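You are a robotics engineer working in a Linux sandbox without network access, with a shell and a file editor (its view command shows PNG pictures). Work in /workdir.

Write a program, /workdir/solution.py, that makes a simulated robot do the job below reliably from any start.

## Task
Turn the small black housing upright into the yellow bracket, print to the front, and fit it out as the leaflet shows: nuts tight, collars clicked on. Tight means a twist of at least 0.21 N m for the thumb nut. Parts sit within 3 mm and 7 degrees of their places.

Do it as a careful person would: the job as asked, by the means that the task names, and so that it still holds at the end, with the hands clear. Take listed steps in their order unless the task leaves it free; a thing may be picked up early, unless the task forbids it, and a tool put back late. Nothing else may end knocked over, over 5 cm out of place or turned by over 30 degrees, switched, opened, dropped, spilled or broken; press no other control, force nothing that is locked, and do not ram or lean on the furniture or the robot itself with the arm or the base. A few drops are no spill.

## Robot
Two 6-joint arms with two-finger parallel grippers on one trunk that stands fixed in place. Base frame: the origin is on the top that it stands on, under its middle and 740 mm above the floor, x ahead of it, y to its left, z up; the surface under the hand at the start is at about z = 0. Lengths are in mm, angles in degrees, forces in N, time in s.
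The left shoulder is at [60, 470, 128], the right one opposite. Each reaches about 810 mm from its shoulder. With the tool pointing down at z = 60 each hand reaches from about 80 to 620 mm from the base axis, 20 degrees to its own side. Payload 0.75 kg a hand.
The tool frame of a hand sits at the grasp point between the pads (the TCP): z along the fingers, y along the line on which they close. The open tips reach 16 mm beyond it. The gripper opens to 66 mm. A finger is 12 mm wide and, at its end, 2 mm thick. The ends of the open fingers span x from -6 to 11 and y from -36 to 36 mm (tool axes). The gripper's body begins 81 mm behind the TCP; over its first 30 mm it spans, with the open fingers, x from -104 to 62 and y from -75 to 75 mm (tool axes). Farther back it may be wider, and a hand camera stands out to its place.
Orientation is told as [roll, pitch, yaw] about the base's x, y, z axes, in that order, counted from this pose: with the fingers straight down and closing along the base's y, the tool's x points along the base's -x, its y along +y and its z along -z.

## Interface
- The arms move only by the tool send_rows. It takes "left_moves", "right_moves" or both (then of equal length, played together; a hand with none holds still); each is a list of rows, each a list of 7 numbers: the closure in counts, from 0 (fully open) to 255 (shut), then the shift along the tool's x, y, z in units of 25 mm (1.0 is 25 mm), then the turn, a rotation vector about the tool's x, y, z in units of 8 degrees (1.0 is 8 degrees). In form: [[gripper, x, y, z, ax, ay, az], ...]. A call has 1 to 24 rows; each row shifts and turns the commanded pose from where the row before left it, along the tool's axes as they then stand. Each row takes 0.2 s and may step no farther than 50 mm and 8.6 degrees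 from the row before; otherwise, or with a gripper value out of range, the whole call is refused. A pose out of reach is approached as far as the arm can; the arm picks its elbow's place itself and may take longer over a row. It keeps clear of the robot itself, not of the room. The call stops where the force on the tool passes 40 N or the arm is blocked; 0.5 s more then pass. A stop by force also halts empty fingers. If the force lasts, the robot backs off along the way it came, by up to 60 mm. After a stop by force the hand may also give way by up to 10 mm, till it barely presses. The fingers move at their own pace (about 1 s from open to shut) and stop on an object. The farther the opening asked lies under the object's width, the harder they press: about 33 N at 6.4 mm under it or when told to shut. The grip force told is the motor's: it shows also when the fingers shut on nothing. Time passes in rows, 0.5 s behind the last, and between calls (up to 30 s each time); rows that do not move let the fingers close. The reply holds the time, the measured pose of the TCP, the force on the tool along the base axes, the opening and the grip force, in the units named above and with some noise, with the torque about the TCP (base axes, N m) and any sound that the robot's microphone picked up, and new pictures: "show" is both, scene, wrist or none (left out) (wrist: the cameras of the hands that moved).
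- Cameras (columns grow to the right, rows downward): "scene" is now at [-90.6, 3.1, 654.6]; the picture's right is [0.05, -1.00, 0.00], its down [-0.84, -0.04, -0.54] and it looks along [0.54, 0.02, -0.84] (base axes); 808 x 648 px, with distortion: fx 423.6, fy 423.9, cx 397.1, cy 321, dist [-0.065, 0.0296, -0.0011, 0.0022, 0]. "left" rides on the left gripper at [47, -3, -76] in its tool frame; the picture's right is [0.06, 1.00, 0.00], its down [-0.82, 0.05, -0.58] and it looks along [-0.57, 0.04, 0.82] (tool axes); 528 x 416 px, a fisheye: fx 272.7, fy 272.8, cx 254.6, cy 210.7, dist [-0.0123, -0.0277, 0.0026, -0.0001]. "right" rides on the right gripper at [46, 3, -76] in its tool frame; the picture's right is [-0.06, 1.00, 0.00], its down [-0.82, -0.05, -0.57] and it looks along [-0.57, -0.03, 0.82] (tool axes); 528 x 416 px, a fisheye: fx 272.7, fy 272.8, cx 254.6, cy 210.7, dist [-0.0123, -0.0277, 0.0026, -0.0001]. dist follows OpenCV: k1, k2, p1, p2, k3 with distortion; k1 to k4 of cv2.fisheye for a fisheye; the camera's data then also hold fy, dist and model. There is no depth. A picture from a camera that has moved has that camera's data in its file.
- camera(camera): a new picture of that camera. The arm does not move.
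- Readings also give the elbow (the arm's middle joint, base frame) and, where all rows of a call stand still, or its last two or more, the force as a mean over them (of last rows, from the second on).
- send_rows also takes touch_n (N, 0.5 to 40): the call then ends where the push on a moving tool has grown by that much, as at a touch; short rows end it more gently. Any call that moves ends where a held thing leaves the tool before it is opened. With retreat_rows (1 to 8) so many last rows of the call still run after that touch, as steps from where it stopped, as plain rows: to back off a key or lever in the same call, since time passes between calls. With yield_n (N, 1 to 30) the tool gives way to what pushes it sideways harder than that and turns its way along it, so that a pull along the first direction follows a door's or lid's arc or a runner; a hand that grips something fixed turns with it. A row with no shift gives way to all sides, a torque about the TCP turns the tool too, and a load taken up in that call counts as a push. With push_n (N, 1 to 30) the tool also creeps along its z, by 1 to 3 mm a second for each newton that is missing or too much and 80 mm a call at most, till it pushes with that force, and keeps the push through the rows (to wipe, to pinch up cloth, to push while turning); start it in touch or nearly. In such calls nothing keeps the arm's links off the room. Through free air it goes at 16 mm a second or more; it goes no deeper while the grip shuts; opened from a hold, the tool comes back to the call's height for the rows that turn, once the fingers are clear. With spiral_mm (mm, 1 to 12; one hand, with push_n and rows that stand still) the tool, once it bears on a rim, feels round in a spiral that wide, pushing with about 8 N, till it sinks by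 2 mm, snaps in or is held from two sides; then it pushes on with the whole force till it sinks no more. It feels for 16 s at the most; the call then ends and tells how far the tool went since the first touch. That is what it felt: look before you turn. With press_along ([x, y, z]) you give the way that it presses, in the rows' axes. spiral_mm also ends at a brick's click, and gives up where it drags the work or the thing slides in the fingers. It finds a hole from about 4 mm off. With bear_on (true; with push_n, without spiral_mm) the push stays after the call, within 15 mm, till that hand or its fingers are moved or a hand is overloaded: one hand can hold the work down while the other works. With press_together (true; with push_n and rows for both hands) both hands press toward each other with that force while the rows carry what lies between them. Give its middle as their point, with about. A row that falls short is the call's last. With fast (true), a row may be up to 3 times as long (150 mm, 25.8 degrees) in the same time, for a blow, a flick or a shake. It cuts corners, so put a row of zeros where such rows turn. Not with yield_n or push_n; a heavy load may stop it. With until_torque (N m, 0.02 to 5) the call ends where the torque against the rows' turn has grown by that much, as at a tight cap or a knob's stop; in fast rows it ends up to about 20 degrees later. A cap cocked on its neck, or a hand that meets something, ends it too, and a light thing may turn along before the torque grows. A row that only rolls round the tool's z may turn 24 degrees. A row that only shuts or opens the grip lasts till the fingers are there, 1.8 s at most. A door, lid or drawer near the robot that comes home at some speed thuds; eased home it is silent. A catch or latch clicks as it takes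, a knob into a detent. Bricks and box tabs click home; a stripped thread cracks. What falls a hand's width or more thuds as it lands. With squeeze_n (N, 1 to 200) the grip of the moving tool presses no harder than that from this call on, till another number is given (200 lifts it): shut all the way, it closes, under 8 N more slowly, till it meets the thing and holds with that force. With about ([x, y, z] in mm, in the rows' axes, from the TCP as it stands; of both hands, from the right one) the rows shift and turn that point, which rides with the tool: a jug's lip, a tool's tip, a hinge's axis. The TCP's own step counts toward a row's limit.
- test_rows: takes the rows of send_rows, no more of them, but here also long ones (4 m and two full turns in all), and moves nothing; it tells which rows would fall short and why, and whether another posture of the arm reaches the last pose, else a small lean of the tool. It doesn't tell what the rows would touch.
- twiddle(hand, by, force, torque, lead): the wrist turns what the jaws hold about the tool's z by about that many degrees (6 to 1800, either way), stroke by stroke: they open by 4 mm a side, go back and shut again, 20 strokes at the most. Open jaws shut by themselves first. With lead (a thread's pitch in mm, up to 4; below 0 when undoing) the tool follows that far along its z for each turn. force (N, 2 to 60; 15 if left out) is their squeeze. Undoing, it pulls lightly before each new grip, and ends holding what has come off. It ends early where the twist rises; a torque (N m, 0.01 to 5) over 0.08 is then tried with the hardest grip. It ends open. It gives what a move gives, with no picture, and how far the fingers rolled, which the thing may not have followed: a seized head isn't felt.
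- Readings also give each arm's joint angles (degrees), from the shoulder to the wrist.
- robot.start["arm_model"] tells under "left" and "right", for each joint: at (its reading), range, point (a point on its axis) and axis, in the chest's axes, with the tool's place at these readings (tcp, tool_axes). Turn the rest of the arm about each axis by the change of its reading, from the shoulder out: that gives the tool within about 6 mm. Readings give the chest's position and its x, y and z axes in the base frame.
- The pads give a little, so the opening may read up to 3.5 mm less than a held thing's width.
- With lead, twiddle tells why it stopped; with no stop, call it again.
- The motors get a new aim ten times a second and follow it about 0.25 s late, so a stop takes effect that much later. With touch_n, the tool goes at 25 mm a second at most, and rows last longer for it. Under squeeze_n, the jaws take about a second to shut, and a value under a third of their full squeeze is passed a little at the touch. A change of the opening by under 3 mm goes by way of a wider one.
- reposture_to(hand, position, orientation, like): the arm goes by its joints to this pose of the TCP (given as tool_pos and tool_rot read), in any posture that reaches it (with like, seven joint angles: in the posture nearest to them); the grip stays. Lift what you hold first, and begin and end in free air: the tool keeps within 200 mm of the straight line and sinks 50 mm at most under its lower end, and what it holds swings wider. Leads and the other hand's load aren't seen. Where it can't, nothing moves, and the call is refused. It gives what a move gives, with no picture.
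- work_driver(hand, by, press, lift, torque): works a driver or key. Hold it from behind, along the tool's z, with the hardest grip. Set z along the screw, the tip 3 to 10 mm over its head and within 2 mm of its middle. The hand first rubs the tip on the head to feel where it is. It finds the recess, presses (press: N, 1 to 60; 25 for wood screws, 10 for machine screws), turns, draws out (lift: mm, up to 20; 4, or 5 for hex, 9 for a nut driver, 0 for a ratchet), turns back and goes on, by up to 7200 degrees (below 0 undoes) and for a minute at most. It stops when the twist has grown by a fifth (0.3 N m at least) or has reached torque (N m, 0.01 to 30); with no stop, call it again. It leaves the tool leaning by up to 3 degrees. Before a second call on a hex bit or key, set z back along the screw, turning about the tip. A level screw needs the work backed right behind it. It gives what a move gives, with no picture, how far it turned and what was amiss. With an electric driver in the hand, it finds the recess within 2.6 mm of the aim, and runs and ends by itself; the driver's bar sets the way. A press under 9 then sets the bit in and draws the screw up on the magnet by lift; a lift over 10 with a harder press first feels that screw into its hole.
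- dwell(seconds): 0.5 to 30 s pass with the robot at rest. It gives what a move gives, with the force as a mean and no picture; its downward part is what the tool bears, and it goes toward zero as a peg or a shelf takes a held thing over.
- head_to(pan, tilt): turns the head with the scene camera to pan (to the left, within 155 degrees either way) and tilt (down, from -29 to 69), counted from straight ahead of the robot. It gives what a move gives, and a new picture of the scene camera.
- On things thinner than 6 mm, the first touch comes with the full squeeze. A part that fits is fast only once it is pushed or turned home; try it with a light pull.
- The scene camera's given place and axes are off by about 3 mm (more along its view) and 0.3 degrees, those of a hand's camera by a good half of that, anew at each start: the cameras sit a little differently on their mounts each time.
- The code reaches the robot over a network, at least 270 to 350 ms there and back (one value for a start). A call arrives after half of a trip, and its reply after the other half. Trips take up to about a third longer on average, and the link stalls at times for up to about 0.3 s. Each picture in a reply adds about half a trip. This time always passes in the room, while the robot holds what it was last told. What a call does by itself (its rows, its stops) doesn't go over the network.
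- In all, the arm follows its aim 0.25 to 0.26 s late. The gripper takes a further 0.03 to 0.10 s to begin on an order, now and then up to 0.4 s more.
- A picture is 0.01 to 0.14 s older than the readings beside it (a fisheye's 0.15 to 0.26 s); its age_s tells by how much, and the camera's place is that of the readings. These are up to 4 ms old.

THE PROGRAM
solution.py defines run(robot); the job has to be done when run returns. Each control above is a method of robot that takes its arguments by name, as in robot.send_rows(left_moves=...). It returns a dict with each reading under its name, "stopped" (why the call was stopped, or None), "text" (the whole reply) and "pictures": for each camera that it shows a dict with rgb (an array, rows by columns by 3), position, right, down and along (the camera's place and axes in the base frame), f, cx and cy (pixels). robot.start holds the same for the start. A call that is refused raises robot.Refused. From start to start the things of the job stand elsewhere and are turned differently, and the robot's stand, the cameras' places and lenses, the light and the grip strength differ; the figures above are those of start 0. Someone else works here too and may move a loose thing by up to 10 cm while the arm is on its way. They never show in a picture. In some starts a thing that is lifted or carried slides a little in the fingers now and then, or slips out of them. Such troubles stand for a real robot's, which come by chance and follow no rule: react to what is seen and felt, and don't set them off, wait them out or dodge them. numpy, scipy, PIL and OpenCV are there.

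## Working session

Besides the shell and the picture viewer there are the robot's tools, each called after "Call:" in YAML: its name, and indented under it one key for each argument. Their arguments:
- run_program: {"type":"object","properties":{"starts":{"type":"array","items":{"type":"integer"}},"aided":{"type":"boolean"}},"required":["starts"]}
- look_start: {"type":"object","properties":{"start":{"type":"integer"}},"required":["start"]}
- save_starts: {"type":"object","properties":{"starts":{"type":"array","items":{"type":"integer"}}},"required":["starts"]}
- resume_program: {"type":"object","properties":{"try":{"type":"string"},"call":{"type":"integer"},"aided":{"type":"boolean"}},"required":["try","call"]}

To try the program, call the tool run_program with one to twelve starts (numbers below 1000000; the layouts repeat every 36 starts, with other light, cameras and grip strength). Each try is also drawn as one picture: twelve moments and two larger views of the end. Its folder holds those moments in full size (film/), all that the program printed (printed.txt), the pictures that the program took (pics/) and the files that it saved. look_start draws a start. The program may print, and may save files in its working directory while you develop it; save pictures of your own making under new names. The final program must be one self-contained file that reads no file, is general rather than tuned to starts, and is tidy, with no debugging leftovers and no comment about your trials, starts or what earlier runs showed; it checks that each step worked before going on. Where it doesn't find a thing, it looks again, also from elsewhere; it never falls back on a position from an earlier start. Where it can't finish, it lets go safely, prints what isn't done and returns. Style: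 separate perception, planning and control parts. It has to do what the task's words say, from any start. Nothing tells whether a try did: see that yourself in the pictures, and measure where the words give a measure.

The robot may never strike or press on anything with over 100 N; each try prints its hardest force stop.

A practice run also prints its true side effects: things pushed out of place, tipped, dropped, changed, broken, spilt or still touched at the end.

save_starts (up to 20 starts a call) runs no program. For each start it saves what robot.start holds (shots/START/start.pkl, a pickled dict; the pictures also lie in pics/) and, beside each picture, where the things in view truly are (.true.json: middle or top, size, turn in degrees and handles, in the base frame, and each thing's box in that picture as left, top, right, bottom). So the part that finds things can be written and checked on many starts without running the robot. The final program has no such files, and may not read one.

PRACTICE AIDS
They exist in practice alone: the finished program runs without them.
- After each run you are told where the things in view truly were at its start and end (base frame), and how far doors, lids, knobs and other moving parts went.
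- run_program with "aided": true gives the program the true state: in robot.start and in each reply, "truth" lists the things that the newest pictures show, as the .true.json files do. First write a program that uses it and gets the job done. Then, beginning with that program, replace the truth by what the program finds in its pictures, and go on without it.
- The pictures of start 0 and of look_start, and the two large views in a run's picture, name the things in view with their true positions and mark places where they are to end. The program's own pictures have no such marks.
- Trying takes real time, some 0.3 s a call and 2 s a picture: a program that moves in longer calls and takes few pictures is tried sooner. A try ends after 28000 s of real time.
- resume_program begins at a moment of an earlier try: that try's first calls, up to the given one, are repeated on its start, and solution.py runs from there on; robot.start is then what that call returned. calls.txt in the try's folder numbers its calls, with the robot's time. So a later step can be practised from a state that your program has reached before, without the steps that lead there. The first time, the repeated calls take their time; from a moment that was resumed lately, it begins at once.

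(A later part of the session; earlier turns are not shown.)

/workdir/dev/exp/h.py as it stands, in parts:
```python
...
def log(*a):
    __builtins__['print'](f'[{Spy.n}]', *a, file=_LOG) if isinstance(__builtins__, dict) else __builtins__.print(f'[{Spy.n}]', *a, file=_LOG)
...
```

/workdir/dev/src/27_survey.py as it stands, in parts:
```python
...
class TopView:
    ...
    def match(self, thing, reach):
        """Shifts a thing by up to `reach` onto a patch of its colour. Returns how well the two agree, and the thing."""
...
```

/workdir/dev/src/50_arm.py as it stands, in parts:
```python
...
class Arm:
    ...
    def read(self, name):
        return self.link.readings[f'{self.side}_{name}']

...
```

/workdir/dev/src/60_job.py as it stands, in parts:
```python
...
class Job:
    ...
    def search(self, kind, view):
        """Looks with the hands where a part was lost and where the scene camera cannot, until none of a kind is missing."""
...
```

```bash
cd /workdir/dev; cat lg.sh; ./lg.sh 032_start92 536 700 '   lower|localise' 190
```

```text
#!/bin/bash
# lg.sh run from to : compact log
awk -v a=$2 -v b=$3 '{n=substr($1,2)+0; if (n>=a && n<=b) print}' /workdir/runs/$1/log.txt | grep -v -E "${4:-XXXX}" | sed -E 's/array\(//g; s/\)//g; s/  +/ /g; s/([0-9]\.[0-9])[0-9]{3,}/\1/g; s/\[ /[/g' | cut -c1-${5:-200}
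[536] SURVEY collar[429. -376.] collar[345. -281.] spout[277. -236.] spout[37. -85.] [514.8 -4.1]
[536] PLAN short spout [276.8 -235.6 0. ] [('right', [45., 0., 0.], [253.8, -30.4, 116.8], 4]
[539] silhouettes [0.93]
[539] edges [(0.75, 118, [-0.3, 0.2, 0.3, 0. , 0. , -0. ]]
[539] measure hose spout [-2.8 0.2 0.3 0. 0. -0. ]
[544] closed 19.6 [1.7 0.6 1. 0.2 -0.5 -0.2]
[548] load 0.79 [-0. 0.2 5.2] [0.1 -1.4 -0. ]
[548] seat 0.76 56 [0.7 -0.8 -0. -0. -0. -0.2]
[552] load 0.78 [0. 0.1 6. ] [0. -0.6 0. ]
[552] seat 0.92 30 [0.8 -1. 0. -0. -0. -0.1]
[556] tip 0 [-6.2 0.1 1.2] F [-0.5, 2.4, 2.9]
[557] tip 0 [-4.8 -0.5 0.9] F [1.2, 4.2, 2.3]
[558] tip 0 [-2.1 -0.6 -0.1] F [1.7, 5.0, 3.6]
[559] tip 0 [1.5 -0.3 -4.9] F [2.5, 6.6, 2.1]
[560] tip 0 [2.4 -0.4 -5.4] F [2.1, 7.1, 3.8]
[560] tipped 0 [2.4 -0.4 -5.4] F [2.1, 7.1, 3.8]
[564] load 0.75 [-2.4 0.2 4.6] [-0.1 -9.7 -0. ]
[565] feel 0 [-0.5 -1. 3.6] F [-2.6, -6.4, -1.7]
[566] feel 0 [-0. -1.2 3.1] F [-1.3, -1.0, 13.5]
[568] feel 1 [-0.4 -0.8 2.9] F [-2.0, -5.6, 6.5]
[570] feel 2 [-0.3 -0.2 3.3] F [1.0, -0.7, 11.7]
[571] feel 2 [-0.2 -0.1 3.2] F [-2.4, -5.4, 9.2]
[573] feel 3 [0.1 -1.4 4. ] F [2.0, 6.7, 1.2]
[575] feel 4 [1.1 2. 5.6] F [-1.3, -0.7, 4.6]
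[576] feel 4 [1. 2.4 4. ] F [-1.0, 1.6, 15.5]
[578] feel 5 [-0.5 0.6 6.2] F [5.6, 8.9, 3.4]
[579] feel 5 [-0.7 0.5 3.6] F [4.7, 6.9, 3.3]
[580] feel 5 [-0.7 0.6 3.4] F [5.0, 6.7, 5.0]
[582] feel 6 [0.2 -0.1 3.2] F [-0.6, 2.0, 10.2]
[583] feel 6 [0.6 -0.6 2.8] F [-0.8, 2.6, 16.6]
[585] feel 7 [0.4 0.8 3.3] F [1.7, 1.2, 15.5]
[586] feel 7 [0.2 0.8 3. ] F [1.1, 0.8, 16.9]
[588] feel 8 [-1.4 -2. 2.9] F [3.7, 7.3, 3.0]
[590] feel 9 [1.6 1.6 3.1] F [-1.1, 0.7, 14.3]
[591] feel 9 [1.7 1.9 3. ] F [-2.0, 0.2, 16.0]
[593] feel 10 [0.4 2. 8.2] F [4.3, 6.4, 2.4]
[595] feel 11 [1. -0.8 15.3] F [3.1, 8.1, 3.0]
[597] feel 12 [0.6 3.4 17.5] F [1.2, 2.2, 1.9]
[598] feel 12 [0.7 3.3 15.9] F [0.1, 2.6, 12.6]
[600] feel 13 [-3.3 -0.8 15.5] F [3.5, 8.8, 1.6]
[601] feel 13 [-3.4 -0.7 15.3] F [2.3, 5.7, 5.0]
[603] NOT IN short spout
[607] load 0.8 [-2.5 0.2 3. ] [0.1 -13.2 -0. ]
[607] seat 0.4 51 [1.2 -2.7 -0. 0. -0. -0.1]
[611] load 0.78 [-2.6 0.1 2.8] [-0.1 -13.7 -0. ]
[611] seat 0.99 17 [1.4 -0.3 0. 0. -0. 0.1]
[614] tip -2 [-5.3 -1.4 4.2] F [2.5, 4.7, 3.2]
[615] tip -2 [-3.5 -1.5 4.5] F [3.2, 5.5, 3.1]
[616] tip -2 [-1.6 -1.3 4.5] F [4.0, 6.1, 4.0]
[617] tip -2 [2. -0.3 -1.5] F [5.1, 7.4, 3.8]
[618] tip -2 [3.7 -0.1 -3.4] F [4.4, 8.0, 3.7]
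[619] tip -2 [5.8 -0.4 -3.5] F [4.8, 8.4, 4.8]
[619] tipped -2 [5.8 -0.4 -3.5] F [4.8, 8.4, 4.8]
[623] load 0.91 [-4.4 0.3 1.2] [-0. -23.8 -0. ]
[624] feel 0 [-0.4 -0.3 7.5] F [-2.6, -6.0, -1.6]
[625] feel 0 [-0.2 0.1 4.3] F [2.9, 7.7, 14.7]
[626] feel 0 [-0.1 0.3 4.1] F [1.8, 5.6, 16.3]
[628] ! right hand out of reach, approached as far as the arm can: row 1 (row 1: joint 5 at its end (1 is at the shoulder; short by 4.0 mm and 2.0 degrees
[628] feel 1 [-0.6 -0.2 6. ] F [-1.9, -4.9, -1.4]
[629] ! right hand out of reach, approached as far as the arm can: row 1 (row 1: joint 5 at its end (1 is at the shoulder; short by 5.0 mm and 3.0 degrees
[630] ! right hand out of reach, approached as far as the arm can: row 1 (row 1: joint 5 at its end (1 is at the shoulder; short by 10.0 mm and 3.0 degrees
[630] feel 2 [-0.8 -0.3 4. ] F [3.9, 10.2, 14.2]
[631] ! right hand out of reach, approached as far as the arm can: row 1 (row 1: joint 5 at its end (1 is at the shoulder; short by 5.0 mm and 3.0 degrees
[632] ! right hand out of reach, approached as far as the arm can: row 1 (row 1: joint 5 at its end (1 is at the shoulder; short by 6.0 mm and 2.0 degrees
[632] feel 3 [-1.4 -2.5 4.3] F [0.5, 0.5, 10.5]
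[633] ! right hand out of reach, approached as far as the arm can: row 1 (row 1: joint 5 at its end (1 is at the shoulder; short by 8.0 mm and 2.0 degrees
[634] ! right hand out of reach, approached as far as the arm can: row 1 (row 1: joint 5 at its end (1 is at the shoulder; short by 11.0 mm and 2.0 degrees
[634] feel 4 [-1.2 -2.6 2.2] F [0.8, 6.0, 14.4]
[635] ! right hand out of reach, approached as far as the arm can: row 1 (row 1: joint 5 at its end (1 is at the shoulder; short by 5.0 mm and 2.0 degrees
[636] ! right hand out of reach, approached as far as the arm can: row 1 (row 1: joint 5 at its end (1 is at the shoulder; short by 7.0 mm and 1.0 degrees
[636] feel 5 [-1.6 -4.7 -3.1] F [1.1, 4.4, 15.2]
[639] load 0.93 [-5.2 0.1 -6.5] [0.1 -25.7 0. ]
[639] home [0.3 -0.6 3.8 1.9 -0.9 -0.1]
[639] NOT IN short spout
[640] ! right hand out of reach, approached as far as the arm can: row 2 (row 2: joint 5 at its end (1 is at the shoulder; short by 11.0 mm and 0.0 degrees
[640] TROUBLE fit the short spout there is no clear route
[641] ! stopped in row 7 (right hand: the held thing left the tool; the commanded pose is now the measured one
[646] patch [380.2 -44. ] hose spout 0.58
[646] patch [-137. 338.1] hose spout 0.36
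[646] SURVEY collar[429. -376.] collar[345. -281.] spout[37. -85.] spout[347. -41.] [516.3 -4.1]
[646] PLAN short spout [36.9 -85.4 0. ] [('right', [75., -12., 0.], [253.8, -30.4, 116.8], 7]
[649] silhouettes [0.94]
[649] edges [(0.84, 134, [-0.3, -1.4, -0. , 0.2, -0. , 0. ]]
[649] measure hose spout [-1.5 -0.1 -0. 0.2 -0. 0. ]
[654] closed 19.9 [-0.4 1.2 -0.2 0.2 -0.1 -0. ]
[658] load 0.53 [-2.5 0. -2.5] [0.2 -8.5 -0. ]
[661] load 0.52 [0.1 0.1 -0.1] [-0.1 0. -0. ]
[661] seat 0.24 43 [-1.1 0.3 0. 0. -0. 0.1]
[665] load 0.46 [-1.1 -0.4 -1.6] [-0.1 -23.2 0. ]
[665] seat 0.24 45 [-0.3 0.5 0. -0. -0. -0. ]
[668] tip 0 [-4.2 4.3 9.1] F [-2.8, -4.1, 3.3]
[669] tip 0 [-3.1 5.2 7.5] F [4.2, 7.6, 14.7]
[670] tip 0 [-0.2 5.6 8.1] F [1.5, 1.7, 9.4]
[671] tip 0 [2.4 4.9 8.4] F [3.4, 7.7, 11.7]
[672] tip 0 [4.3 4.7 8.7] F [3.3, 6.3, 7.5]
[672] tipped 0 [4.3 4.7 8.7] F [3.3, 6.3, 7.5]
[673] NOT IN short spout
[675] ! right hand out of reach, approached as far as the arm can: row 19 (row 19: joint 5 at its end (1 is at the shoulder; short by 9.0 mm and 0.0 degrees
[675] TROUBLE fit the short spout the arm was stopped on its way
[678] load 0.45 [-1.2 -0.1 -0.4] [0.1 -1.3 -0. ]
[681] load 0.38 [-0.3 -0.2 -0.4] [0.1 -0. 0. ]
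[685] down [-0.5 -4.8 -14.5 -1. 0. 0.2] [0.4, -0.3, 1.7]
[692] patch [-133.7 338.4] hose spout 0.38
[692] patch [65.5 -153.3] hose spout 0.49
[692] SURVEY collar[429. -376.] collar[345. -281.] spout[67. -175.] spout[347. -41.] [516.3 -4.1]
[692] PLAN short spout [66.7 -174.9 0. ] [('right', [90., 0., 0.], [253.8, -30.4, 116.8], 7]
[695] silhouettes [0.73]
[695] edges [(0.23, 110, [-0.3, 1.4, 0.5, 0. , 0. , -0. ]]
[695] edges [(0.31, 118, [-1.7, 9.4, -0.4, -0. , -0. , 0. ]]
[695] silhouettes [0.73, 0.73, 0.91]
[695] edges [(0.8, 74, [0.3, -0.7, -1.1, -0. , -0. , 1.5]]
[695] measure hose spout [7.1 -15.8 16.8 -90.7 62. 72.3]
[695] PLAN short spout [346.9 -40.7 0. ] [('right', [30., 0., 0.], [253.8, -30.4, 116.8], 7]
[696] ! stopped in row 13 (right hand: the force on the tool passed its limit at 48 N (the readings are from after the stop; the commanded pose is now the m
[696] TROUBLE fit the short spout the arm was stopped on its way
[700] patch [-133.8 336.7] hose spout 0.37
[700] SURVEY collar[429. -376.] collar[345. -281.] spout[68. -169.]L spout[347. -41.] [516.3 -4.1]
[700] PLAN short spout [346.9 -40.7 0. ] [('left', [-45., -12., 0.], [253.8, -30.4, 116.8], 8]
```

```bash
cd /workdir/dev; cat src/15_things.py src/25_locate.py src/27_survey.py
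```

```text
# The bracket's frame: origin under its middle, FRONT toward -x. The housing's frame: origin in the
# middle of its underside, print toward -x, tall tower toward +y.
POCKET_FLOOR = 12.0
WALL_TOP = 52.0
PEDESTAL_TOP = 60.6
STUD_Y, STUD_TOP = 105.1, 89.6
TALL_MOUTH = np.array([0.0, 30.0, 174.0])
SHORT_MOUTH = np.array([0.0, -30.0, 118.8])
CLAMP_HOLE = 18.0
FINGER_TIP = 16.0
TIP = np.array([3.0, 0.0, FINGER_TIP])  # the middle between the finger tips, in the tool frame
FULL_OPENING = 66.0
CAMERA = np.array([47.0, 0.0, -76.0])  # roughly, in the tool frame
SIGHT = np.array([-0.38, 0.0, 0.92])   # a line of sight from there that passes well clear of the fingers


def bracket_shape():
    solids = [prism(rectangle(-50, 50, -135, 135), 2.5, 12.2, 'yellow')]
    for s in (-1, 1):
        solids += [prism(rectangle(-15.6, 15.6, s * 66, s * 122.1), 12.2, PEDESTAL_TOP, 'yellow'),
                   prism(rectangle(-24.4, 24.4, s * 52, s * 64.6), 12.2, WALL_TOP, 'yellow'),
                   prism(rectangle(s * 20.4, s * 24.4, -52, 52), 12.2, WALL_TOP - 0.1, 'yellow'),
                   cylinder(3.65, PEDESTAL_TOP, STUD_TOP, 'steel', 'steel', y=s * STUD_Y)]
        for t in (-1, 1):
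            solids += [spot(4.5, 12.2, 'steel', s * 120, t * 36.4),
                       prism(rectangle(t * 12, t * 15.7, s * 67.4, s * 78.2), PEDESTAL_TOP, 65, 'yellow')]
    return Shape(solids, 4)


def housing_shape():
    wide, thick = 49.5, 18.7
    belly = arc(wide - 5.5, 5.5, 5.5, 270, 360, 4) + rectangle(-wide, wide, 0, 84.3)[2:] + arc(35 - wide, 35, 35, 180, 270, 9)
    solids = [slab(belly, -thick, thick, 'black'),
              slab(rectangle(-63.5, 63.5, 39.8, 47.3), -8.5, 8.5, 'black'),
              slab(rectangle(-40.1, 38.9, 46, 78.8), -thick - 0.02, 0.1 - thick, 'orange', 'orange')]
    for _, y, z in (TALL_MOUTH, SHORT_MOUTH):
        solids += [prism(rounded(-18.4, 18.4, y - 19.7, y + 19.7, 2.5), 84.3, z - 14.7, 'black'),
                   cylinder(15.25, z - 14.7, z, 'black', y=y), spot(12.25, z, 'hole', y)]
    for s, z in ((1, 63), (1, 91), (1, 142), (-1, 63), (-1, 91)):
        solids.append(slab(rectangle(s * (wide - 1), s * (wide + 1.8), z - 6, z + 6), -7.3, 7.3, 'orange', 'orange'))
    return Shape(solids, 3)


def foot_plates(shoulders):
    return Shape([prism(arc(x, y, 109.7, 22.5, 382.5, 8), 0, 10.4, 'black') for x, y, _ in shoulders], 6)


def robot_shape(shoulders):
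    """The post of the scene camera and the feet of the arms."""
    solids = [cylinder(50, 0, 45, 'grey'), cylinder(42, 45, 85, 'grey'),
              Solid([(x, y, 85) for x, y in arc(-4, 0, 25, count=12)], [(x, y, 600) for x, y in arc(-131, 0, 25, count=12)], 'grey')]
    for x, y, _ in shoulders:
        solids += [cylinder(72, 10, 80, 'black', y=y, x=x), cylinder(58, 80, 160, 'black', y=y, x=x),
                   prism(rectangle(x - 240, x - 50, y - 52, y + 52), 0, 80, 'black')]
    return Shape(solids + foot_plates(shoulders).solids, 50)


def wall_shape(x):
    return Shape([prism(rectangle(x, x + 300, -900, 900), 0, 600, 'grey')], 300)


def finger_shape(opening):
    """Both fingers in the tool frame."""
    solids = []
    for s in (-1, 1):
        def at(x, y, z):
            return x, s * (opening / 2 + y), z
        solids += [Solid([at(8.3, 0.5, FINGER_TIP), at(-1.7, 0.5, FINGER_TIP), at(-1.7, 2.2, FINGER_TIP), at(8.3, 2.2, FINGER_TIP)],
                         [at(20.3, 5, -45), at(-25, 7.3, -45), at(-25, 29.5, -45), at(20.3, 29.5, -45)], 'finger'),
                   prism(rectangle(-25, 25, s * (opening / 2 + 7.5), s * (opening / 2 + 45)), -75, -45, 'finger')]
    return Shape(solids, 3)


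def ring_shape(radius, height, bore, colour, inside):
    return Shape([cylinder(radius, 0, height, colour), spot(bore, height, inside)], 3)


STANDING, LYING, HEAD_DOWN = (0, 0, 0), (0, 90, 0), (0, 180, 0)


@dataclass(frozen=True, eq=False)
class Kind:
    """A sort of thing. Its frame has the origin in the middle of its underside."""
    name: str
    colour: str
    shape: Shape
    height: float
    radius: float              # of a circle round it, seen from above
    width: float = 0.0         # between the fingers
    grip: tuple = (0, 0, 0)    # the point that the finger tips go to
    round: bool = True
    rests: tuple = (STANDING,)  # the ways it may rest on the table, as turns from the way it is fitted
    depth_doubt: float = 1.2   # how well its size in a hand's picture tells its distance
    lying_grip: tuple = None   # the point by which it is moved as it lies, if not its middle
    swing: float = 0.0         # how far down it may swing from the fingers by its own weight
    plain: tuple = None        # the radii between which its top is plain, unlike its underside
    face: Shape = None         # the part of it that shows its colour, if not all of it does

    @property
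    def middle(self):
        return self.height / 2 * UP

    def resting(self, rest, place=(0, 0)):
        """Its pose on the table, with its middle over a place."""
        rotation = turn(rest)
        lowest = 0.0 if rest == STANDING else min((solid.corners @ rotation[2]).min() for solid in self.shape.solids)
        return pose([*(place[:2] - (rotation @ self.middle)[:2]), -lowest], rotation)

    def slant(self, rotation, rest):
        """By how much an attitude differs from a way to rest."""
        up, resting_up = rotation[2], turn(rest)[2]
        return abs(angle_between(up, UP) - angle_between(resting_up, UP)) if self.round else angle_between(up, resting_up)

    def unsteadiness(self, rotation):
        """How bad an attitude is to be left in: it rather stands, as long as it will not topple."""
        topples_at = 0.6 * heading([self.height, 2 * self.radius])
        return min(self.slant(rotation, rest) + topples_at * (rest != STANDING) for rest in self.rests)


# The leaflet stands like a tent. Its frame: origin under the middle of its lower front edge, print toward -x.
LEAFLET = Kind('leaflet', 'paper', Shape([Solid([(x, y, 0) for x, y in rectangle(0, 193, -210, 210)],
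                                                [(x, y, 265) for x, y in rectangle(132, 138, -210, 210)], 'white')], 10), 0, 230, round=False)
BRACKET = Kind('bracket', 'yellow', bracket_shape(), STUD_TOP, 144, round=False)
HOUSING = Kind('housing', 'black', housing_shape(), 174, 64, 41.5, (0, 30, 128), round=False,
               rests=(STANDING, LYING, (0, -90, 0), (-96.9, 0, 0), (103.8, 0, 0)), lying_grip=(0, -30, 98), swing=130)
CLAMP = Kind('toe clamp', 'grey', Shape([prism(rectangle(-34, 34, -11, 11), 0, 12, 'steel', 'shade'),
                                         spot(5.4, 12, 'hole', x=CLAMP_HOLE)], 2), 12, 36, 22, (16, 0, 4), round=False,
             face=Shape([prism(rectangle(-34, 34, -11, 11), 9, 12, 'steel')], 10))
NUT = Kind('thumb nut', 'yellow', Shape([cylinder(8, 0, 6, 'brass'), cylinder(14.6, 6, 16, 'brass'),
                                         cylinder(4.6, -0.01, 16.01, 'thread')], 3, rough=0.4),
           16, 15, 30, (0, 0, 4), rests=(STANDING, LYING, HEAD_DOWN), depth_doubt=3.0, plain=(6.5, 11))
SPRING = Kind('spring', 'green', ring_shape(10.2, 45, 6.5, 'green', 'green side'), 45, 11, 21, (0, 0, 32), rests=(STANDING, LYING))
SLIDER = Kind('slider', 'grey', ring_shape(11, 14, 6, 'white', 'white side'), 14, 11, 22, (0, 0, 7.5), rests=(STANDING, LYING))
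SPOUT = Kind('hose spout', 'grey', Shape([cylinder(11, 0, 14, 'grey'), cylinder(15.5, 14, 17, 'grey'), cylinder(10.2, 17, 50, 'grey'),
                                          spot(7, 50, 'hole')], 3, rough=0.2), 50, 16, 20, (0, 0, 30), rests=(STANDING, (0, 99.1, 0)))
COLLAR = Kind('collar', 'orange', Shape([Tube(20, 16, 0, 17, 'orange'), Tube(20, 11.55, 17, 20.5, 'orange')], 3), 20.5, 20, 40, (0, 0, 8),
              rests=(STANDING, LYING, HEAD_DOWN), plain=(13.5, 18))
PARTS = (HOUSING, CLAMP, NUT, SPRING, SLIDER, SPOUT, COLLAR)


@dataclass(eq=False)
class Thing:
    kind: Kind
    pose: np.ndarray

    @property
    def body(self):
        return self.kind.shape, self.pose

    @property
    def middle(self):
        return carry(self.pose, self.kind.middle)

    @property
    def top(self):
        return max(carry(self.pose, solid.corners)[:, 2].max() for solid in self.kind.shape.solids)

    @property
    def spins_freely(self):
        """Whether it looks the same however it is turned on the table."""
        return self.kind.round and abs(self.pose[2, 2]) > 0.9

    def resembles(self, other):
        """Whether another is of the same kind and at about the same place."""
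        return self.kind is other.kind and np.linalg.norm(self.middle - other.middle) < 15

    def turned(self, angle):
        return Thing(self.kind, nudge(np.r_[0, 0, 0, angle * UP], self.middle) @ self.pose)


def fit_resting(picture, thing, others, search):
    """Fits a thing that rests on the table; its height is left a little free, for the camera's is not sure."""
    spread = [1 + search / 4, 1 + search / 4, 1.5, 0.3, 0.3, 0.01 if thing.spins_freely else 3.0]
    return fit_edges(picture, [thing.body], others, thing.middle, spread, search, depth_doubt=1.5 * thing.kind.depth_doubt)


def fit_held(picture, kind, in_hand, others):
    """The pose in the hand of a thing that may have slid down or turned about the fingers' line, and its score."""
    axes = np.kron(np.eye(2), picture.tool[:3, :3])
    snug, turned = (axes @ np.diag(spread) ** 2 @ axes.T for spread in ([0.8, 0.3, 0.7, 0.5, 1.5, 0.5], [2, 0.4, 3, 0.7, 6, 0.7]))
    slid = snug + np.diag([0, 0, 2.5, 0, 0, 0]) ** 2
    trials = [(0.0, 0, 0, snug)] + [(0.03 + 0.004 * slide, slide, 0, slid) for slide in (3, 7, 11, 15)]
    trials += [(0.1 + 0.004 * slide + 0.002 * abs(angle), slide, angle, turned)
               for slide in (0, 8) for angle in sorted(np.linspace(-88, 88, 17), key=abs) if kind.swing or abs(angle) < 50]
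    best = (-np.inf, in_hand, 0.0)
    for oddness, slide, angle, doubt in trials:
        if best[0] > (0.6 if doubt is turned else 0.82):
            break
        start = shifted(picture.tool @ nudge(np.r_[0, 0, 0, 0, angle, 0], TIP / 2) @ in_hand, -slide * UP)
        fit = fit_edges(picture, [(kind.shape, start)], others, carry(picture.tool, TIP / 2), doubt,
                        search=12 if doubt is turned else 5, depth_doubt=kind.depth_doubt)
        strain = np.sqrt(fit.step @ np.linalg.solve(doubt, fit.step))
        best = max(best, (fit.score - oddness - 0.04 * max(0, strain - 1), inverse(picture.tool) @ fit.motion @ start, fit.score),
                   key=lambda trial: trial[0])
    return best[1:]


def fit_fingers(picture, opening, doubt):
    """Fits the open fingers in a picture whose pose is given in the tool frame."""
    fingers, best = [(finger_shape(opening), pose())], None
    starts = itertools.product((0, -3, 3), repeat=3) if doubt[1, 1] > 1 else [(0, 0, 0)]
    for start in sorted(starts, key=np.linalg.norm):
        fit = fit_edges(picture, fingers, [], TIP, doubt, clear=0, start=np.r_[start, 0, 0, 0])
        best = fit if best is None or fit.score > best.score else best
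        if best.score > 0.75:
            break
    return best


def correct_scene_camera(picture, shoulders):
    """Corrects the scene camera's pose by the arms' foot plates in its picture."""
    fit = fit_edges(picture, [(foot_plates(shoulders), pose())], [(robot_shape(shoulders), pose([0, 0, -0.1]))], picture.pose[:3, 3],
                    [3, 3, 5, 0.3, 0.3, 0.3], search=8)
    if fit.score > 0.5:
        picture.pose = inverse(fit.motion) @ picture.pose


def fit_seat(picture, base, seat, others):
    """Fits the part of a thing around a point at which another is to go in or on."""
    return fit_edges(picture, [(base.kind.shape.around(seat, 38), base.pose)], others, carry(base.pose, seat),
                     [1.5, 1.5, 0.3, 0.1, 0.1, 0.01 if base.spins_freely else 0.7], search=6, reaches=(3, 2.5, 2))


def ramp(values, low, high):
    return np.clip((values - low) / (high - low), 0, 1)


class TopView:
    """A picture laid onto the table's plane, in which each thing shows as its shadow from the camera.

    Colours are judged against the table's own, which takes out the light and the shade.
    """
    CELL = 1.5
    CORNER, SIZE = np.array([-150.0, -600.0]), np.array([650, 800])

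    def __init__(self, picture, fixed, disproved=()):
        self.picture, self.eye, self.disproved = picture, picture.pose[:3, 3], disproved
        places = self.CORNER + self.CELL * np.moveaxis(np.indices(self.SIZE), 0, -1)
        pixels = picture.project(np.dstack([places, np.zeros(self.SIZE)]))
        self.free = np.float32(picture.shows(pixels) & (np.linalg.norm(places - self.eye[:2], axis=-1) < 3 * self.eye[2]))
        for body in fixed:
            self.cover(body)
        rgb = picture.sample(picture.smooth, pixels)
        bare = (self.free > 0) & (np.abs(places - [200, 0]) < [320, 440]).all(-1)
        self.table = np.median(rgb[bare] if bare.any() else rgb.reshape(-1, 3), 0)
        self.colours = self.classify(rgb)
        self.colours['paper'] = cv2.morphologyEx(self.colours['white'], cv2.MORPH_CLOSE, np.ones((41, 41)))

    def classify(self, rgb):
        """For each colour, how surely the samples have it."""
        r, g, b = np.moveaxis(np.log((rgb + 8) / (self.table + 8)), -1, 0)
        light, red, blue = (r + g + b) / 3, r - g, b - (r + g) / 2
        orange, green = ramp(red + 0.15 * blue, 0.15, 0.3), ramp(-red, 0.25, 0.45)
        grey = ramp(blue, 0.05, 0.12) * (1 - green)
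        return {'orange': orange, 'green': green, 'yellow': ramp(-blue, 0.25, 0.45) * (1 - orange), 'grey': grey,
                'white': grey * ramp(light, -0.05, 0.1), 'black': np.maximum(ramp(-light, 0.6, 0.85) * (1 - green), orange)}

    def far_edge(self):
        """The x at which the table ends."""
        bare = self.free * (np.max(list(self.colours.values()), 0) < 0.5)
        rows = np.flatnonzero(bare.sum(1) > 0.12 * self.free.sum(1) - 5)
        return self.CORNER[0] + self.CELL * max(np.split(rows, np.flatnonzero(np.diff(rows) > 8) + 1), key=len)[-1]

    def shadow(self, body):
        """The outlines of a body's solids, as far as they are below the camera, in cells."""
        (shape, frame), ceiling = body, 0.92 * self.eye[2]
        for solid in shape.solids:
            corners = carry(frame, solid.corners)
            below, above = corners[corners[:, 2] < ceiling], corners[corners[:, 2] >= ceiling, None]
            cuts = below + (above - below) * (ceiling - below[:, 2:]) / (above - below)[..., 2:]
            corners = np.vstack([below, *cuts]) - self.eye
            if len(corners):
                yield ((self.eye[:2] - corners[:, :2] * self.eye[2] / corners[:, 2:] - self.CORNER) / self.CELL)[:, ::-1]

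    @staticmethod
    def paint(image, outlines, value, margin=0):
        for outline in outlines:
            hull = cv2.convexHull(np.int32(outline * 16))
            cv2.fillConvexPoly(image, hull, value, cv2.LINE_8, 4)
            if margin:
                cv2.polylines(image, [hull], True, value, 2 * margin, cv2.LINE_8, 4)

    def cover(self, body, margin=3):
        """Leaves what a body hides out of the search."""
        self.paint(self.free, self.shadow(body), 0, margin)

    def shows(self, points):
        cells = np.clip((points[:, :2] - self.CORNER) / self.CELL, 0, self.SIZE - 1).astype(int)
        return self.free[cells[:, 0], cells[:, 1]] > 0

    def visible_share(self, thing):
        inside = np.zeros_like(self.free)
        self.paint(inside, self.shadow(thing.body), 1)
        return (inside * self.free).sum() / max(inside.sum(), 1)

    @staticmethod
    def _window(image, corner, size):
        return cv2.warpAffine(image, np.float32([[1, 0, -corner[0]], [0, 1, -corner[1]]]), tuple(size), flags=cv2.INTER_NEAREST)

    def match(self, thing, reach):
        """Shifts a thing by up to `reach` onto a patch of its colour. Returns how well the two agree, and the thing."""
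        if not (outlines := list(self.shadow((thing.kind.face or thing.kind.shape, thing.pose)))):
            return 0.0, thing
        corners = np.clip(np.vstack(outlines), -40, self.SIZE[::-1] + 40)
        rim, reach = int(np.clip(0.15 * np.ptp(corners, axis=0).min(), 4, 10)), int(reach / self.CELL)
        low = np.floor(corners.min(0)).astype(int) - rim
        size = np.ceil(corners.max(0)).astype(int) + rim - low
        inside = np.zeros(size[::-1], np.float32)
        self.paint(inside, [outline - low for outline in outlines], 1)
        around = cv2.dilate(inside, np.ones((2 * rim + 1,) * 2)) - inside
        free = self._window(self.free, low - reach, size + 2 * reach)
        colour = self._window(self.colours[thing.kind.colour], low - reach, size + 2 * reach) * free
        common = cv2.matchTemplate(colour, inside, cv2.TM_CCORR)
        union = cv2.matchTemplate(0.25 + 0.75 * free, inside, cv2.TM_CCORR) + cv2.matchTemplate(colour + 0.12 * (1 - free), around, cv2.TM_CCORR)
        score = common / (union + 1)
        best = np.unravel_index(np.argmax(score), score.shape)
        shift = (np.array(best) - reach) * self.CELL * max(0.2, 1 - thing.middle[2] / self.eye[2])
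        return float(score[best]), Thing(thing.kind, shifted(thing.pose, [*shift, 0]))

    def settle(self, thing, reach, turns=(0,)):
        """The place and turn near a thing's that match best, found first roughly and then finely."""
        for angles in (turns, (0, -3, 3, -6, 6), (0, -1.5, 1.5)):
            score, thing = max((self.match(thing.turned(angle), reach) for angle in ((0,) if thing.spins_freely else angles)),
                               key=lambda trial: trial[0])
            reach = 6 + thing.kind.radius / 8
        if thing.kind is CLAMP:
            thing = min(thing, thing.turned(180), key=self._light_at_hole)
        return score, thing

    def _light_at_hole(self, clamp):
        points = carry(clamp.pose, [(x, y, CLAMP.height) for x, y in arc(CLAMP_HOLE, 0, 2.5, count=8)])
        return self.picture.sample(self.picture.smooth, self.picture.project(points)[None]).mean()

    def patches(self, colour, radius):
        """Middle and half the extent of each patch of a colour that suits a thing's radius, the largest first."""
        mask = cv2.morphologyEx(np.uint8(self.colours[colour] * self.free > 0.5), cv2.MORPH_OPEN, np.ones((3, 3)))
        _, _, stats, middles = cv2.connectedComponentsWithStats(mask)
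        extents, areas = self.CELL * stats[:, 2:4].max(1) / 2, self.CELL ** 2 * stats[:, 4]
        whole = (stats[:, :2] > 0).all(1) & (stats[:, :2] + stats[:, 2:4] < self.SIZE[::-1]).all(1) | (colour == 'paper')
        return [(tuple(self.CORNER + self.CELL * middles[n, ::-1]), extents[n]) for n in 1 + np.argsort(-areas[1:])
                if whole[n] and areas[n] > 0.7 * radius ** 2 and extents[n] < 50 + 3 * radius]

    def explain(self, kinds, place, extent):
        """The thing that best explains a patch, and its score. A part is more likely standing, as it was laid out."""
        options = []
        for kind in kinds:
            for rest in (rest for rest in kind.rests if rest != HEAD_DOWN):
                height = Thing(kind, kind.resting(rest)).middle[2]
                under = place + (self.eye[:2] - place) * height / max(self.eye[2], 2 * height)
                turns = range(-45, 46, 15) if kind in (BRACKET, LEAFLET) else range(0, 360, 15)
                score, thing = self.settle(Thing(kind, kind.resting(rest, under)), 8 + 0.6 * extent, turns)
                score -= (0.15 if kind.height < 25 else 0.05) * (kind.round and rest != STANDING)
                options.append((score - 0.25 * sum(thing.resembles(other) for other in self.disproved), thing))
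        return max(options, key=lambda option: option[0])

    def find(self, wanted, known=()):
        """At most the things that `wanted` lists by their kinds, which have one colour. Known things are tried first."""
        wanted, found, trials = list(wanted), [], {}

        def accept(options, least):
            for score, thing in sorted(options, key=lambda option: -option[0]):
                if score > least and thing.kind in wanted:
                    wanted.remove(thing.kind)
                    found.append(thing)
                    self.cover(thing.body, margin=2)

        accept([self.settle(thing, 10) for thing in known], 0.65)
        while wanted and (fresh := [patch for patch in self.patches(wanted[0].colour, min(kind.radius for kind in wanted))
                                    if patch[0] not in trials]):
            score, thing = trials[fresh[0][0]] = self.explain(set(wanted), *fresh[0])
            log('   patch', np.array(fresh[0][0]), thing.kind.name, round(score, 2))
            if score > 0.6:
                self.cover(thing.body, margin=2)
            if score > 0.8 and len(wanted) == 1:
                break
        accept(trials.values(), 0.55)
        return found


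def find_bracket(view):
    for bracket in view.find([BRACKET]):
        fit = fit_edges(view.picture, [bracket.body], [], bracket.pose[:3, 3], [10, 10, 0.01, 0.01, 0.01, 3], reaches=(4, 3, 2, 1.5))
        return Thing(BRACKET, fit.motion @ bracket.pose)
    return None


def silhouettes(picture, thing, others, rests):
    """The poses near a thing's, resting as it does or in the other ways, that suit a patch of its colour about equally well."""
    kind, view = thing.kind, TopView(picture, others)
    trials = [view.settle(thing, 40, range(-45, 46, 15))]
    trials += [view.settle(Thing(kind, kind.resting(rest, trials[0][1].middle)), 20, range(0, 360, 15)) for rest in rests]
    log('   silhouettes', [round(score, 2) for score, _ in trials])
    return [guess for score, guess in trials if score > max(0.5, max(trial[0] for trial in trials) - 0.15)]


def ring_on_top(picture, thing):
    """By what share a ring is darker on the top of an upright part, where that should be plain."""
    if not thing.kind.plain or thing.pose[2, 2] < 0.9:
        return 0.0
    rings = [[(x, y, thing.kind.height) for x, y in arc(0, 0, radius)] for radius in np.linspace(*thing.kind.plain, 10)]
    light = picture.sample(picture.smooth, picture.project(carry(thing.pose, rings))).sum(-1) + 1
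    return np.median(1 - light.min(0) / np.median(light, 0))


def by_edges(picture, guesses, others, search, least):
    """The guess at a resting thing whose edges a picture shows best, fitted to them; None if no score is over `least`."""
    options = [(least, None)]
    for guess in guesses:
        fit = fit_resting(picture, guess, others, search)
        thing = Thing(guess.kind, fit.motion @ guess.pose)
        options.append((fit.score - 10 * max(0, ring_on_top(picture, thing) - 0.06), thing))
        log('   edges', round(thing.pose[2, 2]), round(fit.score, 2), round(options[-1][0], 2), fit.count, fit.step)
    return max(options, key=lambda option: option[0])[1]


def locate(picture, thing, others, any_rest):
    """Where a hand's picture shows a thing that was thought to rest near a pose, or None.

    Its colour tells roughly where it is, its edges tell exactly, and also which way up if that is in doubt.
    Where the light tints it like the table, the edges have to do alone.
    """
    rests = thing.kind.rests
    if thing.kind is HOUSING:
        return by_edges(picture, [thing], others, 18, 0.4)
    return (by_edges(picture, silhouettes(picture, thing, others, rests * any_rest), others, 5, 0.25)
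            or by_edges(picture, [thing], others, 24, 0.42)
            or by_edges(picture, silhouettes(picture, thing, others, rests), others, 5, 0.42))


def shows_in_bore(picture, kind, mouth):
    """Whether the spring or the slider is seen down in a tower."""
    def colours(radii):
        points = [mouth + [x, y, 0] for radius in radii for x, y in arc(0, 0, radius)]
        return picture.sample(picture.smooth, picture.project(points)[None])[0] + 8

    inside, rim = colours((3, 5, 7, 9)), np.median(colours((13, 14)), 0)
    if kind is SPRING:
        return np.percentile(inside[:, 1] / inside[:, 0], 75) > 1.25 * rim[1] / rim[0]
    return np.percentile(inside.sum(1), 85) > 1.4 * rim.sum()


def find_in_place(picture, thing, others):
    """A fitted part as a picture shows it, or None if it is not where it belongs."""
    fit = fit_edges(picture, [thing.body], others, thing.middle, [1.5, 1.5, 1, 0.7, 0.7, 0.01 if thing.spins_freely else 1.5],
                    search=5, depth_doubt=thing.kind.depth_doubt)
    log('   in place', round(fit.score, 2), fit.count, fit.step)
    seated = fit.score > 0.35 and np.linalg.norm(fit.step[:3]) < 4.5 and np.linalg.norm(fit.step[3:]) < 6
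    return Thing(thing.kind, shifted(thing.pose, fit.step[:3] * [1, 1, 0])) if seated else None
```

```bash
cd /workdir/runs; for r in 027* 028* 029* 031* 032*; do [ -f $r/log.txt ] && echo "$r: $(grep -E 'PLAN|home' $r/log.txt | grep -A1 'PLAN.*spout' | grep home | sed -E 's/.*home//; s/array\(//g; s/\)//g; s/  +/ /g' | tr '\n' ' ' | cut -c1-150)"; done
```

```text
027_start111:  [-0.3 1.2 0.4 1.9 -0.7 0.2]  [-1.2 0.1 -1.4 1.1 -0.4 0.2] 
027_start134: 
027_start76:  [-0.8 3.6 1.1 0.7 -0.2 -0.3]  [ 1.3 5.8 0.4 4.5 -0.4 -0.1] 
027_start77:  [ 1.4 3.2 0.7 2. -1.7 0.2]  [ 1.8 -2. -0.4 0.6 0.2 0.3] 
028_start134: 
028_start78:  [ 0.4 -2.4 0.5 -3.1 -1. -0.1]  [ 0.8 -2.6 -0.9 -2.8 -1.3 -0.3] 
028_start79:  [ 1.6 2.2 -0.8 3.2 -1.3 -0.1]  [ 0.6 -0.7 0.7 -0.8 -0.4 -0.2] 
028_start80:  [ 0.5 -1.4 0.6 -3.9 -2. 0.1]  [ 1.2 2.6 -2.9 6.9 -1.9 -0.6] 
028_start81:  [-0.4 -0.1 1.2 0.2 0.1 0. ]  [ 1. 1.3 1.2 3.8 -1.6 0.3] 
029_start134: 
029_start82:  [ 1.3 0.9 0.7 2.1 -1.1 -0. ]  [ 0.4 10.2 -0.1 5. -1.8 -1.6] 
029_start83:  [ 0.6 0.3 1.1 1.8 -1.1 0.1]  [ 0.6 -0.3 0.3 -1.4 -1.8 0.5] 
029_start84:  [ 0.4 -0.4 -0.3 -1.3 -0.9 -0. ]  [ 0.6 0.3 2. 0.7 -0.1 -0. ] 
029_start85:  [ 1. 0.3 1.3 1.7 -0.9 -0.1]  [ 0.8 2.1 -0.5 5.3 -1. 0.2] 
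029_start86:  [ 0.3 0.8 0.7 1.8 -0.3 0. ]  [ 0.4 3. -0.3 6.1 -0.1 -1.1] 
031_start110: 
031_start119:  [ 0.9 -0.2 1.7 -0.5 -1. 0.1]  [ 1.1 -0.6 0.1 -3.3 -1.6 -0.1] 
031_start120:  [-0.4 -0.4 0.1 -0.7 -0.2 0.1]  [-0.4 1.9 -1.8 2. -0.1 -0.2] 
031_start170:  [-0.2 -0.5 0.8 0.6 0. -0.1]  [-0.4 -2.2 1.1 -1.3 0.4 0.2] 
032_start87: 
032_start88: 
032_start89:  [-0.1 -0.6 -0.7 -0.2 -0.2 -0.1]  [ 0.2 -0.3 0.4 -0.1 0.1 0.3] 
032_start90:  [-0. 0.2 0.4 0. -0.3 0.1]  [ 1.2 -0.2 0.6 1.3 -1.3 -0.3] 
032_start91:  [-0.5 0.2 0.5 -0.1 -0. -0. ]  [-0.4 0.2 -0.7 0.9 -0.4 -0.1] 
032_start92:  [ 0.3 -0.6 3.8 1.9 -0.9 -0.1] 
```

```bash
cd /workdir/runs; python3 - <<'E'
import glob,re,collections
H=collections.defaultdict(list)
for r in sorted(glob.glob('02[789]_*')+glob.glob('03*_*')):
    try: L=open(r+'/log.txt').read().splitlines()
    except: continue
    step=None;hop=None
    for l in L:
        m=re.match(r'\[\d+\] PLAN (.*?) \[',l)
        if m: step=m.group(1).split()[-1]
        m=re.match(r'\[\d+\] feel (\d+)',l)
        if m: hop=int(m.group(1))
        elif hop is not None and not re.search('lower|!',l):
            H[step].append((hop,r[-3:])); hop=None
for k,v in H.items():
    print(k,len(v),collections.Counter(h for h,_ in v).most_common(), [x for x in v if x[0]>3])
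E
```

```text
housing 24 [(0, 23), (3, 1)] []
clamp 46 [(0, 42), (1, 1), (2, 1), (4, 1), (13, 1)] [(4, '120'), (13, 't90')]
nut 45 [(0, 37), (13, 3), (1, 2), (2, 2), (3, 1)] [(13, 't86'), (13, '119'), (13, 't90')]
spring 19 [(0, 16), (1, 2), (2, 1)] []
slider 27 [(0, 19), (13, 8)] [(13, 't83'), (13, 't83'), (13, 't83'), (13, 't83'), (13, 't83'), (13, 't83'), (13, 't83'), (13, 't83')]
spout 39 [(0, 33), (13, 2), (2, 1), (3, 1), (1, 1), (5, 1)] [(13, '111'), (13, 't92'), (5, 't92')]
collar 36 [(0, 17), (1, 6), (6, 3), (3, 2), (4, 2), (8, 2), (10, 1), (7, 1), (2, 1), (5, 1)] [(10, 't76'), (7, 't77'), (4, 't80'), (6, 't80'), (4, 't82'), (6, 't82'), (8, '120'), (5, 't89'), (6, 't90'), (8, 't90')]
```

```bash
cd /workdir/dev; grep -n -E 'PLAN slider|PLAN short spout' ../runs/029_start83/log.txt | cut -c1-100; awk '/PLAN slider/{f=1} /PLAN short spout/{f=0} f' ../runs/029_start83/log.txt | grep -v -E '   lower|localise|feel ([1-9]|1[0-2]) |patch|silhou|edges' | sed -E 's/array\(//g; s/\)//g; s/  +/ /g; s/\[ /[/g' | cut -c1-130 | head -90
```

```text
378:[444] PLAN slider [404.6 355.1   0. ] [('left', array([-15., -12.,   0.]), array([304.7, -20. , 
416:[491] PLAN slider [132.  125.3   0. ] [('left', array([-15.,  22.,  -0.]), array([304.7, -20. , 
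706:[746] PLAN slider [132.1 121.1   0. ] [('left', array([-15.,  22.,  -0.]), array([304.7, -20. , 
1021:[1018] PLAN slider [131.8 125.1   0. ] [('right', array([105., -12.,   0.]), array([304.7, -20.
1056:[1060] PLAN slider [ 129.3 -121.8    0. ] [('right', array([105., -12.,   0.]), array([304.7, -
1095:[1108] PLAN slider [ 129.2 -118.1    0. ] [('right', array([90., 12.,  0.]), array([304.7, -20.
1130:[1147] PLAN short spout [ 131.5 -267.1    0. ] [('right', array([75.,  0.,  0.]), array([304.8,
[444] PLAN slider [404.6 355.1 0. ] [('left', [-15., -12., 0.], [304.7, -20. , 178.5], 24]
[447] measure slider [-0.7 -0.1 0.8 -0. -0.1 -0. ]
[452] closed 20.4 [1.1 -0.2 0.8 0.2 0. -0.1]
[456] load 0.5 [-0.2 0. 0. ] [0.1 -0.8 -0. ]
[456] seat 0.77 40 [-0.9 0.6 0.1 0. -0. -0.1]
[460] load 0.62 [-0.2 0. 0. ] [0.1 -0.6 -0. ]
[460] seat 0.73 35 [-1.1 0.1 0.1 0. -0. -0.1]
[464] tip 0 [-4.8 0.4 -1.9] F [3.3, -6.1, 4.6]
[465] tip 0 [-2.6 -0.4 -4.5] F [3.0, -7.0, 3.8]
[466] tip 0 [-2.1 0.4 -4.3] F [4.9, -10.3, 5.1]
[467] tip 0 [-1. 1. -4.] F [6.5, -15.7, 6.1]
[468] tip 0 [1.9 0.9 -2.2] F [7.2, -13.5, 4.8]
[469] tip 0 [5.2 0.7 -1. ] F [4.6, -10.5, 4.7]
[469] tipped 0 [5.2 0.7 -1. ] F [4.6, -10.5, 4.7]
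[470] NOT IN slider
[474] load 0.4 [-4.5 -0.2 -0.1] [0.1 -16.7 0. ]
[474] TROUBLE fit the slider there is no clear route
[477] load 0.44 [-1. 0.2 0.2] [-0.3 -11.5 -0.1]
[480] load 0.42 [-0.7 0.2 2.5] [-0. -0.9 -0. ]
[484] down [0.5 0.9 -4.9 0.2 -0.1 -0.1] [1.4, -1.4, 3.1]
[491] SURVEY collar[471. -390.] collar[424. -261.] spout[131. -267.] spout[476. 106.] slider[132. 125.] [561.4 -171.2]
[491] PLAN slider [132. 125.3 0. ] [('left', [-15., 22., -0.], [304.7, -20. , 178.5], 25]
[494] measure slider [-2.1 -0.8 -0.1 0. -0. 0. ]
[500] closed 20.8 [0.4 -0.3 1.9 -0.6 0.1 -0.5]
[504] load 0.81 [-0.9 -0.1 0.2] [0. 0.1 -0. ]
[504] seat 0.56 27 [-1.8 -0.6 -0. -0. 0. 0.1]
[508] load 0.89 [-0.7 -0.1 -0.3] [0. 0.1 -0. ]
[508] seat 0.52 37 [0.1 0.6 0. 0. -0. 0.1]
[512] tip 0 [-2.3 -1.2 -5.6] F [5.9, -7.4, 12.0]
[512] tipped 0 [-2.3 -1.2 -5.6] F [5.9, -7.4, 12.0]
[516] load 0.96 [-0.4 -0. -0.3] [-0. -0.1 -0. ]
[517] feel 0 [-0.2 0.1 2.6] F [4.6, -9.7, 3.4]
[555] feel 13 [-3.4 -2.3 7.8] F [0.9, -0.4, 2.8]
[556] feel 13 [-2.3 -2.4 7.3] F [-1.3, -0.8, 12.6]
[558] NOT IN slider
[562] load 0.86 [-0.2 -0.1 0.2] [-0. -0.1 -0. ]
[562] seat 0.9 29 [-1.7 -1. -0.1 -0. -0. -0.1]
[566] load 0.79 [-0.2 -0. 0. ] [-0. -0.2 -0. ]
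[566] seat 0.74 42 [0.2 -0.9 0. -0. -0. -0. ]
[569] tip -2 [-2. -0.6 -4.9] F [2.0, -2.7, 3.3]
[570] tip -2 [-1.3 -0.7 -5.7] F [-0.3, -0.1, 11.6]
[570] tipped -2 [-1.3 -0.7 -5.7] F [-0.3, -0.1, 11.6]
[574] load 0.95 [-0.2 -0.1 -0.1] [0. 0. -0.]
[575] feel 0 [-0.6 0.6 2.7] F [3.4, -7.4, 3.4]
[610] feel 13 [-2.2 -1.8 7.8] F [-0.4, -0.6, 4.4]
[611] feel 13 [-1.2 -1.2 7.1] F [-1.2, -0.6, 15.0]
[613] NOT IN slider
[617] load 0.78 [-0.2 -0.1 0.1] [-0. 0.1 -0. ]
[617] seat 0.81 31 [-1.9 -1.9 -0.1 -0. -0. -0.1]
[621] load 0.86 [-0.3 -0. -0. ] [-0. -0. -0.]
[621] seat 0.38 39 [-0.5 -0.5 -0. -0. -0. -0.1]
[625] tip 2 [-3.7 -1.6 -1.9] F [3.5, -10.3, 14.0]
[626] tip 2 [-1.2 -1.4 -5.6] F [2.5, -8.4, 12.0]
[626] tipped 2 [-1.2 -1.4 -5.6] F [2.5, -8.4, 12.0]
[630] load 0.91 [-0.4 -0. -0.2] [-0. -0. -0.]
[631] feel 0 [-0. -0.1 2.4] F [3.1, -7.7, 2.1]
[670] feel 13 [0.1 -0.2 2.2] F [2.0, -1.5, 12.0]
[672] NOT IN slider
[676] load 0.8 [-0.2 -0.1 -0. ] [-0. 0.2 -0. ]
[676] seat 0.71 24 [0.6 -0.6 0. -0. -0. -0. ]
[680] load 0.96 [-0.3 -0. -0.1] [-0. 0.1 -0. ]
[680] seat 0.48 29 [-0.9 -0.6 -0. -0. 0. 0. ]
[684] tip 0 [-4.5 -1.4 -1.3] F [-0.7, -0.4, 2.5]
[685] tip 0 [-0.5 -1.1 -5.4] F [3.1, -7.7, 11.0]
[685] tipped 0 [-0.5 -1.1 -5.4] F [3.1, -7.7, 11.0]
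[689] load 0.95 [-0.3 -0.1 -0.1] [-0. -0. -0.]
[690] feel 0 [-0. 0.7 7.7] F [2.7, -8.4, 2.1]
[727] feel 13 [-1.3 -0.6 5.5] F [-1.2, 3.2, -0.3]
[728] feel 13 [0.1 -0.5 2.3] F [1.0, -2.7, 13.4]
[729] feel 13 [0.1 -0.5 2.3] F [3.1, -2.1, 12.6]
[731] NOT IN slider
[732] TROUBLE fit the slider it does not go in
[735] load 0.65 [-1.5 0.1 2.1] [-0. -0.1 0. ]
[739] down [-0.8 -0.4 -1.8 0.2 0.1 -0.2] [0.4, -0.1, 4.7]
[746] SURVEY collar[471. -390.] collar[424. -261.] spout[131. -267.] spout[476. 106.] slider[132. 121.] [561.4 -171.2]
[746] PLAN slider [132.1 121.1 0. ] [('left', [-15., 22., -0.], [304.7, -20. , 178.5], 25]
[749] measure slider [-2.6 -1. -0.3 0. 0. 0. ]
[754] closed 20.5 [0.2 0.6 1.7 -0.1 -0.2 0.1]
[759] load 0.9 [-0.4 -0.1 -0.1] [0. 0.1 -0. ]
[759] seat 0.49 43 [-0.3 -1. 0. -0. -0. 0. ]
[763] load 0.96 [-0.5 -0.1 -0. ] [0. 0. -0.]
[763] seat 0.68 28 [0.6 0.2 -0. -0. -0. 0. ]
[767] tip 0 [-4.3 -1.2 -0.1] F [-2.0, 3.2, 1.0]
[768] tip 0 [-2. -1.6 -1.1] F [-4.1, 6.2, -1.9]
[769] tip 0 [1.7 -1.8 -5.8] F [-3.3, 5.1, -1.8]
[769] tipped 0 [1.7 -1.8 -5.8] F [-3.3, 5.1, -1.8]
[773] load 0.95 [-0.6 0. -0.1] [0. -0.2 0. ]
[774] feel 0 [-0.3 0.1 3.9] F [5.8, -8.7, 2.1]
[811] feel 13 [-2.1 -1.2 7.1] F [-3.3, 4.5, 0.3]
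[812] feel 13 [-1.5 -2.3 6.8] F [-0.5, 0.7, 3.9]
```

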